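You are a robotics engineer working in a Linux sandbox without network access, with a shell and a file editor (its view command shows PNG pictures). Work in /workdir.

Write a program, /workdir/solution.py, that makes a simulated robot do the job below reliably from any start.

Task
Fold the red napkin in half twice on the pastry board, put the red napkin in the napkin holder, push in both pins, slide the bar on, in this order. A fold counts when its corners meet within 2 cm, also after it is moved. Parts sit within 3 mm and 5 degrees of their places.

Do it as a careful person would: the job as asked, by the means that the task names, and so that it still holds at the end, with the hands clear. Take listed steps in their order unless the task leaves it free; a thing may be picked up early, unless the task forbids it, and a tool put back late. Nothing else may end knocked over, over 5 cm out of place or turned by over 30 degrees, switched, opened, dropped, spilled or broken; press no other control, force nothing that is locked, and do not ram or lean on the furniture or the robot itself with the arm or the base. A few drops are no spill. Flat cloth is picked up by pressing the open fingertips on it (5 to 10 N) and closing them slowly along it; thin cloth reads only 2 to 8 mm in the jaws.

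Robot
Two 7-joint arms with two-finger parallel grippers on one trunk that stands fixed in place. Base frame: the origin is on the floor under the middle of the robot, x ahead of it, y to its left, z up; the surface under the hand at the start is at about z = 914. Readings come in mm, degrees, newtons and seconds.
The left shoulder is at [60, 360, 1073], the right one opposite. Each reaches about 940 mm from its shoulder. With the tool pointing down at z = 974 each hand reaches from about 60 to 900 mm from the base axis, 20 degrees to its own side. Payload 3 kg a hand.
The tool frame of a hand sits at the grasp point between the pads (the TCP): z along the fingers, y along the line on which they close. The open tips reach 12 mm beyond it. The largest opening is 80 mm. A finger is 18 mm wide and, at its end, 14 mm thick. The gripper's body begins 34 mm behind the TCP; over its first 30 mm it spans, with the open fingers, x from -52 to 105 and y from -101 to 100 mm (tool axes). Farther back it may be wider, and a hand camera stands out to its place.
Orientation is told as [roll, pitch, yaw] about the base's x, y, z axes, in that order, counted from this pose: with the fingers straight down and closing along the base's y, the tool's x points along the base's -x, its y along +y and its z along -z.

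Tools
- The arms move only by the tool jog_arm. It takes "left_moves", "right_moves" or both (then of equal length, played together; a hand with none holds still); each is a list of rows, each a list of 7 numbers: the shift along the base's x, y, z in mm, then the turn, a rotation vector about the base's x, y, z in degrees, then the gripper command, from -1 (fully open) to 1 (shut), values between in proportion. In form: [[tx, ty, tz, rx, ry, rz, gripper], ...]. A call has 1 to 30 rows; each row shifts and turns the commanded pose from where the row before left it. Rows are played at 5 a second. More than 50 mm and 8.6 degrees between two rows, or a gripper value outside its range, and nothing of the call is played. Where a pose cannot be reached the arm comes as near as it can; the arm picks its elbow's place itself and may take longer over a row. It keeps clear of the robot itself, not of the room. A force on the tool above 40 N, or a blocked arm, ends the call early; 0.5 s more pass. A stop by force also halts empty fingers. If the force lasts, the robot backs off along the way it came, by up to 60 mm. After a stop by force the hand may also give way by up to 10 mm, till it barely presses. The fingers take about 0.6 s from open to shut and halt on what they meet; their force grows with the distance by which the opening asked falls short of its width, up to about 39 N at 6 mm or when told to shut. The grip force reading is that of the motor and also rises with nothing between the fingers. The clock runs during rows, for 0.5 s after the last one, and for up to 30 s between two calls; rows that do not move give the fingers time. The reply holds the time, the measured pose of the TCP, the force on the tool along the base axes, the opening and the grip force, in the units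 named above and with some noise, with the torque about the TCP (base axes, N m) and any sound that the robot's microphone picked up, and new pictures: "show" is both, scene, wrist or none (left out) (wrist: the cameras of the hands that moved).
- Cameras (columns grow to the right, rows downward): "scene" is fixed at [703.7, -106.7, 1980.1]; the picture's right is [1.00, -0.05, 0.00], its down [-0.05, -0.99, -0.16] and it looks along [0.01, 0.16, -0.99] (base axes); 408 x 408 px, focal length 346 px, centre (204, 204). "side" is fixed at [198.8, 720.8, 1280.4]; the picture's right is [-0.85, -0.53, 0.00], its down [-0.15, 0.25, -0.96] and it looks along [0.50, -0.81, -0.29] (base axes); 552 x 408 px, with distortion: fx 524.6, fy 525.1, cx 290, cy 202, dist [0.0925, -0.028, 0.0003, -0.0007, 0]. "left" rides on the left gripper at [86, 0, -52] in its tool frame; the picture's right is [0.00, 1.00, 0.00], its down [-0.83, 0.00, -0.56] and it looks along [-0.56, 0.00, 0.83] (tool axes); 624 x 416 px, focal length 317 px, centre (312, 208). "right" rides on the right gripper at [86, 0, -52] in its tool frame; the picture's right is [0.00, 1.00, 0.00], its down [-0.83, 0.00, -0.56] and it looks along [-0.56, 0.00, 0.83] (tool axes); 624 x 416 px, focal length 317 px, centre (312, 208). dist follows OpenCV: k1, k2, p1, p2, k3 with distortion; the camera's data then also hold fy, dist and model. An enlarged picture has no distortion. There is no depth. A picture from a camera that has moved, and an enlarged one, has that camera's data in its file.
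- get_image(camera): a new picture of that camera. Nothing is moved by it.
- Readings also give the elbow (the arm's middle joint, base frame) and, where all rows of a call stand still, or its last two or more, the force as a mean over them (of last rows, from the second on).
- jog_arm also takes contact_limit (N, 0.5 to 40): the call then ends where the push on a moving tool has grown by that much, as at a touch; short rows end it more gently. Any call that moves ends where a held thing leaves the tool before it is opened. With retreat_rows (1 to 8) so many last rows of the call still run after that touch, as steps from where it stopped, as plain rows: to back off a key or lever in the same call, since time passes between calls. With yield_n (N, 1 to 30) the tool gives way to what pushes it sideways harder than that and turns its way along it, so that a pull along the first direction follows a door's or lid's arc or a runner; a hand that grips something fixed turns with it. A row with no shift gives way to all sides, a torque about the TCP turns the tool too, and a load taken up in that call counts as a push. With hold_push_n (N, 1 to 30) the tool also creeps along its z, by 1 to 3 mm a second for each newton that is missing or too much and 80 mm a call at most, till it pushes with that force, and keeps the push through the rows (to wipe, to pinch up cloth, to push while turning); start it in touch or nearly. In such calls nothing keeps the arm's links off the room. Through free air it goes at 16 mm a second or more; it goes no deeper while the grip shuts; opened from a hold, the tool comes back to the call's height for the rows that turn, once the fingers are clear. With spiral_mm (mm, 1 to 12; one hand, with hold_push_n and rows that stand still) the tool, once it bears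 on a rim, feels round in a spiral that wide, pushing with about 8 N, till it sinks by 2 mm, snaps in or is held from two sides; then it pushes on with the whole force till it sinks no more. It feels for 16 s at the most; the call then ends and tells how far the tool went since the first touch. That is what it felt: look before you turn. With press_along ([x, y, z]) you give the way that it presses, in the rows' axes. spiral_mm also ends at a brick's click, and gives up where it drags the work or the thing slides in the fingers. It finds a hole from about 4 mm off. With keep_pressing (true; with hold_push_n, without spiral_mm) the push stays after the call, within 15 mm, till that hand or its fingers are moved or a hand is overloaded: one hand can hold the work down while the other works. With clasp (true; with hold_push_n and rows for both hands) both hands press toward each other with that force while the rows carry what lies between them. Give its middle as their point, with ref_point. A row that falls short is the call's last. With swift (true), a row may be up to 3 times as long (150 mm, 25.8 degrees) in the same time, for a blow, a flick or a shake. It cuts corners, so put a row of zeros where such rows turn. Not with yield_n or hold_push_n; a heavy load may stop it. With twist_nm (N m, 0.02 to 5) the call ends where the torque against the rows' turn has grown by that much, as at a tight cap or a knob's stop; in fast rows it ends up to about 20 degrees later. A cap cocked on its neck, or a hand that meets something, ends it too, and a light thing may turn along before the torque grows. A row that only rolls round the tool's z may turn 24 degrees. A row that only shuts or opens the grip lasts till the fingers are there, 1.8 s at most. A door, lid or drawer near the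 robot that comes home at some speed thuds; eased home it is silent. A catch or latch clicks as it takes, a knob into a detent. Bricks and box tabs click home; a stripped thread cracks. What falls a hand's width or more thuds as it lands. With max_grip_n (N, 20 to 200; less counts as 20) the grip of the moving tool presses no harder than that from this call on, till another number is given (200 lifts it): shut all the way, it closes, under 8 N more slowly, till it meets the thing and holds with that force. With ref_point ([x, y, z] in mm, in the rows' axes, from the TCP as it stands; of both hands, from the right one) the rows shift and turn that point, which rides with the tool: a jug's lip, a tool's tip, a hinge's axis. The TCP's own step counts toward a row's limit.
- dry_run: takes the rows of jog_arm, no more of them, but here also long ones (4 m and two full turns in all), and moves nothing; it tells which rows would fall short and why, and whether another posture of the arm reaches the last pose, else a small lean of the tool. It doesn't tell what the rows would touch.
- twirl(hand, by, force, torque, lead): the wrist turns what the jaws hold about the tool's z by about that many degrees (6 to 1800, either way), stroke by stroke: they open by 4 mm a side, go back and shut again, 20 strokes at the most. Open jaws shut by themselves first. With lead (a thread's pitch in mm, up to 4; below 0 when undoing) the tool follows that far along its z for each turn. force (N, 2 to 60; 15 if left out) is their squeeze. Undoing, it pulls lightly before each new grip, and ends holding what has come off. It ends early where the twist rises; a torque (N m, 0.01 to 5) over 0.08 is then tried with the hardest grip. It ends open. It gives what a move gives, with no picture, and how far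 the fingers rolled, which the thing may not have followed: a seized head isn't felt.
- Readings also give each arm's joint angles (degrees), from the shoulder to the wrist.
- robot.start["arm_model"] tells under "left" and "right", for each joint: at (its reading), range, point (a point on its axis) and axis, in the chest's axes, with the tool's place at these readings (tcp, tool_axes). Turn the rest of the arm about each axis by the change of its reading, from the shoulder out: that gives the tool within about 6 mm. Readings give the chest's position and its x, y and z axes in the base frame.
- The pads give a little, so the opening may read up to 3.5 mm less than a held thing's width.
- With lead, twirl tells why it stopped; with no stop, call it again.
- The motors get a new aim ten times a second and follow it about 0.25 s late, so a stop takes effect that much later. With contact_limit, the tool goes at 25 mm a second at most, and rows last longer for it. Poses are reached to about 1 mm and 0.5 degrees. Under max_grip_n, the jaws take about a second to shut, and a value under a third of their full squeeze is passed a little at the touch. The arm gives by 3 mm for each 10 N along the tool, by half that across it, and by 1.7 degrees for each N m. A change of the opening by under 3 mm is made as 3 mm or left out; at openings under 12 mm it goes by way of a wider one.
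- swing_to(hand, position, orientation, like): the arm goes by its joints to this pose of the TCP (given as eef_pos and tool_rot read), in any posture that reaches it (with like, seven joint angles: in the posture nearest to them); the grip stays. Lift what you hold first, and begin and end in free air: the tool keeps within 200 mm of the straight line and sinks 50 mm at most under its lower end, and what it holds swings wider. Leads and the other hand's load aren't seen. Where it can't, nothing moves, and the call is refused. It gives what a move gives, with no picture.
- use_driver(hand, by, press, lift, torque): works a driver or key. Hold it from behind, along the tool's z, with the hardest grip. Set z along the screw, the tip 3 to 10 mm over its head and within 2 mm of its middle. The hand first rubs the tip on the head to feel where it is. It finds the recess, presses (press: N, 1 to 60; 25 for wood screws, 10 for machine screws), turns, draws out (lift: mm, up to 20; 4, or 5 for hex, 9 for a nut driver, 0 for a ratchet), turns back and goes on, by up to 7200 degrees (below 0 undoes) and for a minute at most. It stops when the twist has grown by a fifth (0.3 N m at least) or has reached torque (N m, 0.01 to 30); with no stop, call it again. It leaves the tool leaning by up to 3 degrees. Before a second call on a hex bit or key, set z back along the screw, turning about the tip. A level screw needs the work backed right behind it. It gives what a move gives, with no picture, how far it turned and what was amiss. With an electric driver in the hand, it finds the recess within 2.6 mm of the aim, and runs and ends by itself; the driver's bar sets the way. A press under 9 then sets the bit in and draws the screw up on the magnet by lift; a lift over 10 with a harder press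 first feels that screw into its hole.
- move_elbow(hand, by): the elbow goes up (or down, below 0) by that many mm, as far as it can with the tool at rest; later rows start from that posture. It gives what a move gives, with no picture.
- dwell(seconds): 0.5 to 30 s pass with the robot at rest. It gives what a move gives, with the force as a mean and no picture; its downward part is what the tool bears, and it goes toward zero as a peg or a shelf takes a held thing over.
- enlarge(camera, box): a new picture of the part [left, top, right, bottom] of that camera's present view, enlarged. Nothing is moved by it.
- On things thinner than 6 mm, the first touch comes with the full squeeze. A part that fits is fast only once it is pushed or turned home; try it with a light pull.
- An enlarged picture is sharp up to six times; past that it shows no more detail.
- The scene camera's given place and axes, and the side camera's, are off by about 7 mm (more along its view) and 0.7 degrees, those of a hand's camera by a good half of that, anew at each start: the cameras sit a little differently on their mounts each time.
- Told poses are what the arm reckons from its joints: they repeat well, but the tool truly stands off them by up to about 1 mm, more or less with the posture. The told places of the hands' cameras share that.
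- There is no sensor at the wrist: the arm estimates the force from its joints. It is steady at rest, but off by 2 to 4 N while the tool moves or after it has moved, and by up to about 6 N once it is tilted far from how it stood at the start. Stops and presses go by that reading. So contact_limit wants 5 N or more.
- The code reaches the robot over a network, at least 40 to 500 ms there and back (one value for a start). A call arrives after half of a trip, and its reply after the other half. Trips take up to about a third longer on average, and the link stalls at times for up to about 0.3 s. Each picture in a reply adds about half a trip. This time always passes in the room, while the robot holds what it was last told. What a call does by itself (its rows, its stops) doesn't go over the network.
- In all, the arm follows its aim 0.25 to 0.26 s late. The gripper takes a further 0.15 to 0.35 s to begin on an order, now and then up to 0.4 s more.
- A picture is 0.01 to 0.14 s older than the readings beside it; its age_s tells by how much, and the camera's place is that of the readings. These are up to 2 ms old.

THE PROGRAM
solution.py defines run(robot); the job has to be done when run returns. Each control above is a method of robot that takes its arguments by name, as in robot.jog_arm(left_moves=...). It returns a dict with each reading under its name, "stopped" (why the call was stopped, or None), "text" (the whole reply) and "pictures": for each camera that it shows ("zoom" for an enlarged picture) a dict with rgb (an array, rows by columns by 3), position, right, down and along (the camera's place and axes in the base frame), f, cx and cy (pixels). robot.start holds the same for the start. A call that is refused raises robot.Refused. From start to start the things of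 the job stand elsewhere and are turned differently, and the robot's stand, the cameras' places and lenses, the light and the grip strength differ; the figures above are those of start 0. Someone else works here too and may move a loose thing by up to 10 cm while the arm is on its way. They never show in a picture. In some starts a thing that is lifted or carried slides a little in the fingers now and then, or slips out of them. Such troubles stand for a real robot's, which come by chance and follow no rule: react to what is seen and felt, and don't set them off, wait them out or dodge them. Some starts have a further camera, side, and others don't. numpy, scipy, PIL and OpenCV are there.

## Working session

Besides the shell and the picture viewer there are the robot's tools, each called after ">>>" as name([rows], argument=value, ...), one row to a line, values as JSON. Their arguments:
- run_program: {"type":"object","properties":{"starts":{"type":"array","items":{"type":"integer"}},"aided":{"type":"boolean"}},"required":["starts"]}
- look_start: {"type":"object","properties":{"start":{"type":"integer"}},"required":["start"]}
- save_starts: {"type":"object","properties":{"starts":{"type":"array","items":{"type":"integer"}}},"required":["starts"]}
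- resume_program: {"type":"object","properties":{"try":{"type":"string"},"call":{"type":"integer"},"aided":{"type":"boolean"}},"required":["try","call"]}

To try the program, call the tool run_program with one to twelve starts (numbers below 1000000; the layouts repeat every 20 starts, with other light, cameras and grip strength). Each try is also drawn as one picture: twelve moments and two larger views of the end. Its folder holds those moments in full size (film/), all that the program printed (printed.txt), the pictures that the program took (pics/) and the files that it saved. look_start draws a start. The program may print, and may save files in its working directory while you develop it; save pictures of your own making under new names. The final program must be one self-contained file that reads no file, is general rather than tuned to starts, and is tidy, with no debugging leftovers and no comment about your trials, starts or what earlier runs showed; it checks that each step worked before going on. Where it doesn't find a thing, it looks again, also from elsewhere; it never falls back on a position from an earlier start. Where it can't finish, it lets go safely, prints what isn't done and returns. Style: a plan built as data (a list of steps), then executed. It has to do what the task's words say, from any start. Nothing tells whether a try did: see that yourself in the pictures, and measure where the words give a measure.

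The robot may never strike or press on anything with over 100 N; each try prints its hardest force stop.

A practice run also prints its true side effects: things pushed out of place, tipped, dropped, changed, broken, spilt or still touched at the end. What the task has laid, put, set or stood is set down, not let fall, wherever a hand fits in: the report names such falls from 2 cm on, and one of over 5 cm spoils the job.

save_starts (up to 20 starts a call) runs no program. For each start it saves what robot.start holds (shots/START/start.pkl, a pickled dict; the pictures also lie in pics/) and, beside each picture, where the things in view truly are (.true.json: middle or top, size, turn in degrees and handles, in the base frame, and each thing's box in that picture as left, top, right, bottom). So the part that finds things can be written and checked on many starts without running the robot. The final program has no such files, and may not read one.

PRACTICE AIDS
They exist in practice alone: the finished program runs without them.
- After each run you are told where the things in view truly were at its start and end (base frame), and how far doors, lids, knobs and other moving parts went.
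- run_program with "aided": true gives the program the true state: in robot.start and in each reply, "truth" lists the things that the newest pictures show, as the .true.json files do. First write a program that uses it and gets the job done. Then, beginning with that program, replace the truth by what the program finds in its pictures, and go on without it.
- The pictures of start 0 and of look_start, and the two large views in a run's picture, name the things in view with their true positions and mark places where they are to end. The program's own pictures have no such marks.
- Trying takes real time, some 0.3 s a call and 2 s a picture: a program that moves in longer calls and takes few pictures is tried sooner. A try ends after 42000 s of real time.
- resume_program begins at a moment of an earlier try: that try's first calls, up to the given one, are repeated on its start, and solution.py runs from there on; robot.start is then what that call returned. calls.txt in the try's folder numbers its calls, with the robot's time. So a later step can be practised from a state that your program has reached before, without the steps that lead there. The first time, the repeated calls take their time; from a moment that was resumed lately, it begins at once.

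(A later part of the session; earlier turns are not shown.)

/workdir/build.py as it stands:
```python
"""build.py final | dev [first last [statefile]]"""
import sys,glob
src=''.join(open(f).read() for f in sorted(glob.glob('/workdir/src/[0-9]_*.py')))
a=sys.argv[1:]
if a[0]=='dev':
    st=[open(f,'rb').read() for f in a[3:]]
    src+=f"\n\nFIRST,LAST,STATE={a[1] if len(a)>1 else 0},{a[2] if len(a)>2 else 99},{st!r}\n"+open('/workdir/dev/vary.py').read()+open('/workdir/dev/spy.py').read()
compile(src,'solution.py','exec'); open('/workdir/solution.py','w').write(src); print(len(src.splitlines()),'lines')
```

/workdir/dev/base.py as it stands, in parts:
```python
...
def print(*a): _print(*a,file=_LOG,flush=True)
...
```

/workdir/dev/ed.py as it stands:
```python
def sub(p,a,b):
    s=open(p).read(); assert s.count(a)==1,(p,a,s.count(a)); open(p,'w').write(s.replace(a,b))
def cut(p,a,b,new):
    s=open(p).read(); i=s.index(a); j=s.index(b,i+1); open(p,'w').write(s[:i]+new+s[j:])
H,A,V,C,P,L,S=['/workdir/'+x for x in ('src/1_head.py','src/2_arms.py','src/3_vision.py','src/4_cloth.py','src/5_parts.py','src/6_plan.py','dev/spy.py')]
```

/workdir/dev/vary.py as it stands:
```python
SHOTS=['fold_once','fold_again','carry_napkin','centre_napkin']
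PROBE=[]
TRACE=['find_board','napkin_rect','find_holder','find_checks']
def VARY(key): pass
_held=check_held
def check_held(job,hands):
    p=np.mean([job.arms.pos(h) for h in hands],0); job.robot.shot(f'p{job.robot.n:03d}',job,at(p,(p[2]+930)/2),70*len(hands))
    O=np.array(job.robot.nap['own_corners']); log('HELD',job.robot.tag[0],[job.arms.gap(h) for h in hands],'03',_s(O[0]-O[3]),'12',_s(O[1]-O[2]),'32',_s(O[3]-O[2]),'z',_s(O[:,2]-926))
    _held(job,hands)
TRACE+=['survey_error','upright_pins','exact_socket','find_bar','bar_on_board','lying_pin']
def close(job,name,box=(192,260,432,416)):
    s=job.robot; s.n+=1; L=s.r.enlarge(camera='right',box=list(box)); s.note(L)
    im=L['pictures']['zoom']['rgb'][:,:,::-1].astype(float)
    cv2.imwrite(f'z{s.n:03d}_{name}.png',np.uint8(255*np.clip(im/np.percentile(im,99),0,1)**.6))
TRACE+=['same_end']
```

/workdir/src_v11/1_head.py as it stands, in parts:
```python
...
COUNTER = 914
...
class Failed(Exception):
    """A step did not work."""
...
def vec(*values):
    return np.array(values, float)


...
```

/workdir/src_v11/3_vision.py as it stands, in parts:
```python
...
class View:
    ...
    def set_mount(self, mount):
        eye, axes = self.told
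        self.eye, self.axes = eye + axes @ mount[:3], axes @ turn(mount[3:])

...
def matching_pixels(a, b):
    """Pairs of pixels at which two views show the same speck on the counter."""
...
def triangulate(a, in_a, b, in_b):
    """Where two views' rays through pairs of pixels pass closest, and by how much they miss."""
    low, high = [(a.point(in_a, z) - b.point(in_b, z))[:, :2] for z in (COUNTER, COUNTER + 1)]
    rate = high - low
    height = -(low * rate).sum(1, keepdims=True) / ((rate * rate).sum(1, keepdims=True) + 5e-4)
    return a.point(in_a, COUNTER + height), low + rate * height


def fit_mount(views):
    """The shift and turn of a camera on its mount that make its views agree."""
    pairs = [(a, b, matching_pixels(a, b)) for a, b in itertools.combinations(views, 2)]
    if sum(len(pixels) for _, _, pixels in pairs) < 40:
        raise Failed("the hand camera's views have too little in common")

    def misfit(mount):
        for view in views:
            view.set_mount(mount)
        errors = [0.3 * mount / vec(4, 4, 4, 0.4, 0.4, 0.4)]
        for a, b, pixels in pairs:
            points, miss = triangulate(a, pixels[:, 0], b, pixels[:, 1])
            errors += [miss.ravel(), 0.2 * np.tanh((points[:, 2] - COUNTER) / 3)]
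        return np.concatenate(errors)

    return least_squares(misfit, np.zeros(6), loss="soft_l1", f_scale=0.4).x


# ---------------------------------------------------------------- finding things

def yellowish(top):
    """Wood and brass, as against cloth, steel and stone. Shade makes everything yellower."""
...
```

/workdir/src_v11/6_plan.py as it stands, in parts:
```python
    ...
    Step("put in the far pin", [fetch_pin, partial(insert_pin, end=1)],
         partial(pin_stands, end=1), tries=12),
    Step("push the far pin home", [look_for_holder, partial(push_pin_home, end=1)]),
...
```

```bash
cd /workdir && sed -n "590,700p" runs/074_start217/log.txt | grep -v ">>" | cut -c1-170
```

```text
  #380 t=581.2/1 | l 636.9,17.3,939.7 r-0,-0,-92 F-0.9,-0.9,0.7 g31.7  
  #381 t=582.5/1 | l 636.2,16.7,983.8 r-0,-0,-92 F0.4,-1.1,-0.9 g31.7  
ACT grip_bar
  #382 t=585.2/2 | l 635.7,230.2,1076.2 r0,0,-90 F-1.1,0.6,-0.5 g80.0 | r 636.7,-103.7,1039 r-0,-0,50 F-1.2,1.5,-0.2 g32.0  
  #383 t=588.1/2 | r 601.7,17.1,1010.4 r-0,-0,0 F-0.5,-2.5,-1.2 g32.0  
      T weight bar 637,17,935 y-92.0 t0; 
    view v384_grip_bar_l
    view v385_grip_bar_r
    = find_bar [637.6,18 yaw 89.3 254x22]
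    = bar_on_board [638.5,18 yaw 89.0 251x22]
  #386 t=592.5/3 | r 638.9,17.6,984.1 r-0,-0,89 F-0.8,0.3,1.3 g32.0  
  #387 t=593.5/1 | r 639,18.2,963.2 r-0,-0,89 F0.3,-0.3,2.6 g32.0  
  #388 t=594.4/1 | r 638.4,18.2,962.9 r0,0,89 F0.1,0.9,3 g32.0  
  #389 t=596.7/2 | r 638.7,17.5,939.5 r0,0,89 F0,-0.6,1.6 g32.0 {'contact_limit': 10} 
    view v390_grip_bar_l
    = same_end 1.0
  #391 t=598.6/2 | r 638.8,17.6,939.7 r0,0,89 F-0.2,-0.5,1.6 g21.8  
  #392 t=599.8/2 | r 638.7,17.7,962.4 r0,0,89 F1,0.7,-3 g21.8  
ACT slide_bar_on
  #393 t=603.5/6 | r 689.3,-339,1001.7 r0,-0,90 F-0.8,-0.1,-2.2 g21.8  
      T weight bar 689,-339,997 y-90.0 t0; 
    view v394_slide_bar_on_r
    = find_holder [690,-299 yaw 0.5 210x210]
    = exact_socket [574.8, -300.0, 940.0]
    = exact_socket [804.8, -298.0, 940.0]
  #395 t=607.1/5 | r 689.4,-298.7,999.8 r0,0,-180 F-0.6,0.3,-2.2 g21.8  
  #396 t=608.1/1 | r 690.1,-298.1,1000.5 r-0,0,-179 F-0.9,0.5,-2.8 g21.8  
  #397 t=609.0/1 | r 689.3,-297.6,1000.9 r0,-0,-180 F-0.7,0,-3.1 g21.8  
  #398 t=610.0/1 | r 689.4,-298,1001.2 r-0,0,-180 F-0.7,-0.2,-2.8 g21.8  
  #399 t=614.7/8 | r 690,-298.1,988.9 r-0,0,-180 F0.5,0.9,0.6 g21.8  
  #400 t=617.2/5 | r 690,-297.7,978.6 r-0,0,-180 F0.3,-0.2,0.1 g21.8 {'contact_limit': 9} stopped in row 9 (right hand): the force on the tool changed by as much as was a
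  #401 t=621.2/9 | r 688.2,-297.9,973.5 r-0,1,-180 F0.3,-0.8,-1.1 g21.8 {'hold_push_n': 12, 'spiral_mm': 4} stopped in row 2 (right hand): it sank and bears again, or is 
FAIL slide_bar_on Failed('the bar does not slide down the pins') 
  #402 t=622.9/3 | l 635.6,231.6,1075.9 r0,0,-90 F-0.4,-0.8,-1 g80.0  
  #403 t=623.8/2 | l 635.6,231.6,1075.9 r0,0,-90 F-0.4,-0.8,-0.9 g80.0  
  #404 t=626.3/6 | r 688.1,-297.8,1052.8 r0,1,-180 F1.3,-0.6,-2.2 g21.8  
  #405 t=629.6/5 | r 637,17.5,1052.1 r-0,-0,89 F-1.5,-2,-1.6 g21.8  
  #406 t=636.3/9 | r 636.4,18,991.7 r-0,-0,89 F-1.3,-0.2,-0.8 g21.8 {'contact_limit': 8} 
  #407 t=643.1/8 | r 637,17.8,939.7 r0,-1,89 F0.5,0.9,0.1 g21.8 {'contact_limit': 8} stopped in row 30 (right hand): the force on the tool changed by as much as was asked
  #408 t=644.4/1 | r 637.2,17.9,939.7 r0,-0,89 F1.1,1.4,1.8 g31.7  
  #409 t=646.5/2 | r 636.6,18.9,983.6 r0,-0,89 F-0.2,1.4,1.3 g31.7  
  #410 t=647.8/1 | r 636.6,18.2,984.1 r0,-0,89 F-0.5,1.6,1.3 g61.8  
  #411 t=648.9/1 | r 636.5,18.8,1038.8 r0,-0,89 F-0.5,-2.3,0.6 g61.8  
ACT bar_is_on
  #412 t=651.5/2 | l 599.4,329.5,1090.3 r0,0,-90 F1.9,-0.4,0.2 g80.0 | r 690.4,-328.3,1094.2 r-0,0,90 F0,0.6,1.7 g79.7  
      T red napkin 764,-229,925 761,-231,924 764,-232,923 763,-229,926 top 934.0 open 0.26
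      T weight bar 638,18,935 y-91.0 t0; 
      T brass pin 806,-300,950 y-75.0 t0; 574,-301,950 y48.0 t0; 
    view v413_bar_is_on_r
GOAL bar_is_on False [684.9,-297.4 yaw 0.7 133x127]
ACT fetch_bar
  #414 t=654.6/2 | l 699,129.9,1130 r0,0,-90 F-0.4,-0.6,0.7 g80.0 | r 699.7,-129.1,1130 r0,1,90 F-1.6,-0.4,0.4 g79.7  
    view v415_fetch_bar_l
    view v416_fetch_bar_r
    = find_board [741.2,14.8 yaw -1.4 350x350]
  #417 t=658.3/3 | l 636.7,19.9,1120.2 r-0,0,-90 F-1.5,0.6,-1.9 g80.0 | r 599.8,-328.3,1088.9 r0,1,90 F-1.9,-2.7,1.6 g79.7  
    view v418_fetch_bar_l
    ? find_bar FAILED the bar is not in view
  #419 t=662.6/4 | l 599.1,329.4,1089.9 r0,0,-90 F0,-1.5,-1.7 g80.0 | r 680,-80.6,1119.8 r0,1,90 F0.6,0.6,-0.6 g79.7  
    view v420_fetch_bar_r
    = find_bar [635.6,19.6 yaw 89.5 254x22]
  #421 t=667.5/4 | r 605.6,19.7,1048.7 r0,1,-0 F-0.8,-0.9,0.3 g79.7  
    view v422_fetch_bar_r
    = find_bar [639.1,19 yaw 89.5 254x22]
  #423 t=671.5/3 | r 638.3,18.9,983.8 r-0,1,90 F-2.8,-1,2.3 g31.7  
  #424 t=672.5/1 | r 638.2,19.1,962.6 r-0,1,89 F-3.4,-0.5,0.7 g31.7  
  #425 t=673.4/1 | r 639.4,18.4,962.2 r0,0,89 F-2.5,0.1,1.1 g31.7  
  #426 t=674.4/1 | r 638.7,20,962.1 r-0,-0,90 F-2.1,-0.5,0.6 g31.7  
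  #427 t=675.3/1 | r 639.5,18.2,962.6 r0,0,89 F-1.8,-0.1,0.1 g31.7  
  #428 t=677.6/2 | r 638.8,18.7,939.1 r0,0,89 F0,-1,1.8 g31.7 {'contact_limit': 10} 
  #429 t=679.0/2 | r 638.9,18.5,939.2 r0,0,89 F0,-1,1.8 g21.8  
  #430 t=680.1/2 | r 639.6,17.4,962.5 r0,0,89 F-0.5,-0.6,-0.6 g21.8  
  #431 t=681.2/1 | r 636.8,16.3,963.1 r0,0,88 F-1,-1.6,0 g21.8  
  #432 t=685.1/5 | r 636.7,17,939.2 r0,0,88 F-0.2,-1.7,-0.8 g21.8 {'contact_limit': 8} stopped in row 16 (right hand): the force on the tool changed by as much as was ask
  #433 t=686.4/1 | r 636.8,17.1,939.3 r0,0,88 F-0.3,-1.8,1.5 g31.7  
  #434 t=687.8/1 | r 636.9,16.5,984.5 r0,0,88 F-1.9,1.4,1.3 g31.7  
ACT grip_bar
  #435 t=689.5/1 | l 635.2,232.3,1075.4 r-0,0,-90 F-1.1,-0.7,-2 g80.0 | r 636,-103.5,1040.4 r-0,0,50 F0.3,-0.3,1.1 g31.7  
  #436 t=691.6/1 | r 600.6,17,1012 r-0,-0,-0 F-3,-1.2,0.9 g31.7  
      T weight bar 678,-50,935 y-91.0 t0; 
    view v437_grip_bar_l
    view v438_grip_bar_r
    ? find_bar FAILED the bar is not in view
    ? bar_on_board FAILED the bar is not in view
FAIL grip_bar Failed('the bar is not in view') 
  #439 t=694.0/1 | l 634.9,231.9,1075.8 r0,0,-90 F-0.5,-0.9,0.6 g80.0  
  #440 t=694.9/1 | l 634,232.4,1076 r0,0,-90 F-0.4,-0.1,0.8 g80.0  
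  #441 t=696.2/1 | r 600.5,17.2,1012.4 r-0,-0,0 F-2.6,-1.3,0.7 g61.8  
  #442 t=697.2/1 | r 600.7,16.6,1039.3 r-0,-0,0 F-1.1,0.3,0.4 g61.8  
ACT bar_is_on
  #443 t=700.1/2 | l 598.6,329.9,1090.2 r0,0,-90 F0.4,0,-0.4 g80.0 | r 690.1,-330.4,1095.4 r-0,-0,90 F0.3,2.8,0.7 g79.7  
    view v444_bar_is_on_r
GOAL bar_is_on False [684.9,-297.4 yaw 0.7 133x127]
ACT fetch_bar
  #445 t=703.2/2 | l 697.9,130.2,1131.5 r0,0,-90 F-0.7,0.4,-0.7 g80.0 | r 699.6,-131,1130.1 r-0,-0,90 F-1.2,0.6,1.1 g79.7  
    view v446_fetch_bar_l
    view v447_fetch_bar_r
    = find_board [741.1,14.8 yaw -1.4 350x350]
  #448 t=706.2/2 | l 635.3,17.8,1120.7 r0,0,-90 F-0.5,0.2,0.9 g80.0 | r 599.5,-330.7,1089.8 r-0,-0,90 F-0.5,-0.1,1.5 g79.7  
    view v449_fetch_bar_l
    = find_bar [677.7,-48.1 yaw 88.8 254x22]
  #450 t=710.4/3 | l 645.9,-47.5,1049.7 r-0,0,-1 F-2.1,0.6,1.2 g80.0  
    view v451_fetch_bar_l
    = find_bar [677.5,-48 yaw 88.8 254x22]
  #452 t=714.5/3 | l 675.6,-47.8,985 r-0,0,-91 F-0.3,1.6,-0.4 g31.7  
```

```bash
cd /workdir && python3 - <<'E'
exec(open('dev/ed.py').read())
cut(V,'def fit_mount(views):','# ---------------------------------------------------------------- finding things','''def fit_mount(views):
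    """The shift and turn of a camera on its mount that make its views agree."""
    def misfit(mount, pairs):
        for view in views:
            view.set_mount(mount)
        errors = [0.3 * mount / vec(4, 4, 4, 0.4, 0.4, 0.4)]
        for a, b, pixels in pairs:
            points, miss = triangulate(a, pixels[:, 0], b, pixels[:, 1])
            errors += [miss.ravel(), 0.2 * np.tanh((points[:, 2] - COUNTER) / 3)]
        return np.concatenate(errors)

    mount = np.zeros(6)
    for _ in range(2):      # more specks are matched once the views nearly agree
        pairs = [(a, b, matching_pixels(a, b)) for a, b in itertools.combinations(views, 2)]
        if sum(len(pixels) for _, _, pixels in pairs) < 40:
            raise Failed("the hand camera's views have too little in common")
        mount = least_squares(misfit, mount, loss="soft_l1", f_scale=0.4, args=(pairs,)).x
    return mount


''')
s=open(L).read(); s=s.replace('tries=12','tries=20'); open(L,'w').write(s)
E
cat dev/c2.py; cat dev/lib.py
```

```text
exec(open('/workdir/dev/c1.py').read().split("def one")[0])
def fit(views,pairs,prior=0.3,zw=0.2,fs=0.4,x0=np.zeros(6)):
    def misfit(mount):
        for view in views: view.set_mount(mount)
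        errors = [prior * mount / vec(4, 4, 4, 0.4, 0.4, 0.4)]
        for a, b, pixels in pairs:
            points, miss = triangulate(a, pixels[:, 0], b, pixels[:, 1])
            errors += [miss.ravel(), zw * np.tanh((points[:, 2] - COUNTER) / 3)]
        return np.concatenate(errors)
    return least_squares(misfit, x0, loss="soft_l1", f_scale=fs).x
def one(d):
    fs=sorted(glob.glob(d+'/v*calibrate_r.pkl'))
    if len(fs)!=4 or not glob.glob(d+'/v*look_for_holder_r.pkl'): return
    vs=[load(f) for f in fs]
    P=lambda:[(a,b,matching_pixels(a,b)) for a,b in itertools.combinations(vs,2)]
    p1=P(); m1=fit(vs,p1); [v.set_mount(m1) for v in vs]; p2=P()
    ms=[m1,fit(vs,p2),fit(vs,p2,zw=0),fit(vs,p2,zw=.05),fit(vs,p2,zw=0.05,fs=.15)]
    return d,[len(p[2]) for p in p2],ms,np.array([sock_err(d,m)[:2] for m in ms])
ds=sorted(glob.glob('runs/06[58]*')+glob.glob('runs/074*')+glob.glob('runs/05[1-6]*'))
with Pool(8) as Q: R=[x for x in Q.map(one,ds) if x]
R.sort(key=lambda r:-abs(r[3][0,1]))
for d,n,m,e in R[:6]: print(d[5:],n,m[0],m[1],m[2],e.ravel())
E=np.array([r[3] for r in R]); np.set_printoptions(precision=2); print(np.nanmean(E,0).ravel(),np.nanstd(E,0).ravel(),np.nanmax(abs(E),0).ravel(),sep='\n')
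import sys,pickle,glob,time
exec(''.join(open(f).read() for f in sorted(glob.glob('/workdir/src/[0-9]_*.py'))).replace('    if bar is None','    global BEST; BEST=(best,bar)\n    if bar is None'))
np.set_printoptions(precision=1,suppress=True,linewidth=200)
def load(f):
    d=pickle.load(open(f,'rb')); v=View(*d['args']); v.truth=d['truth'] or []; v.board=d['board'] and Rect(*d['board']); v.holder=d['holder'] and Rect(*d['holder']); v.pose=d['args'][1]; v.name=f.split('start')[1][:-4]; return v
def true(v,n,k='centre'): return [t for t in v.truth if t['name']==n and k in t]
def tr(f,*a,**k):
    try: return f(*a,**k)
    except Failed as e: return None
```

```bash
cd /workdir && python3 build.py final && awk 'length>100{print FILENAME": "FNR": "length}' solution.py; python3 -m pyflakes solution.py 2>&1 | head; python3 - <<'E'
import ast,re
src=open('/workdir/solution.py').read()
t=ast.parse(src)
names=set()
for n in ast.walk(t):
    if isinstance(n,(ast.FunctionDef,ast.ClassDef)): names.add(n.name)
for n in t.body:
    if isinstance(n,ast.Assign):
        for x in n.targets:
            for y in ast.walk(x):
                if isinstance(y,ast.Name): names.add(y.id)
    if isinstance(n,(ast.Import,ast.ImportFrom)):
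        for a in n.names: names.add(a.asname or a.name)
for k in sorted(names):
    if len(re.findall(r'\b'+k+r'\b',src))<2: print('unused',k)
E
```

```text
1382 lines
python3.13: No module named pyflakes
```

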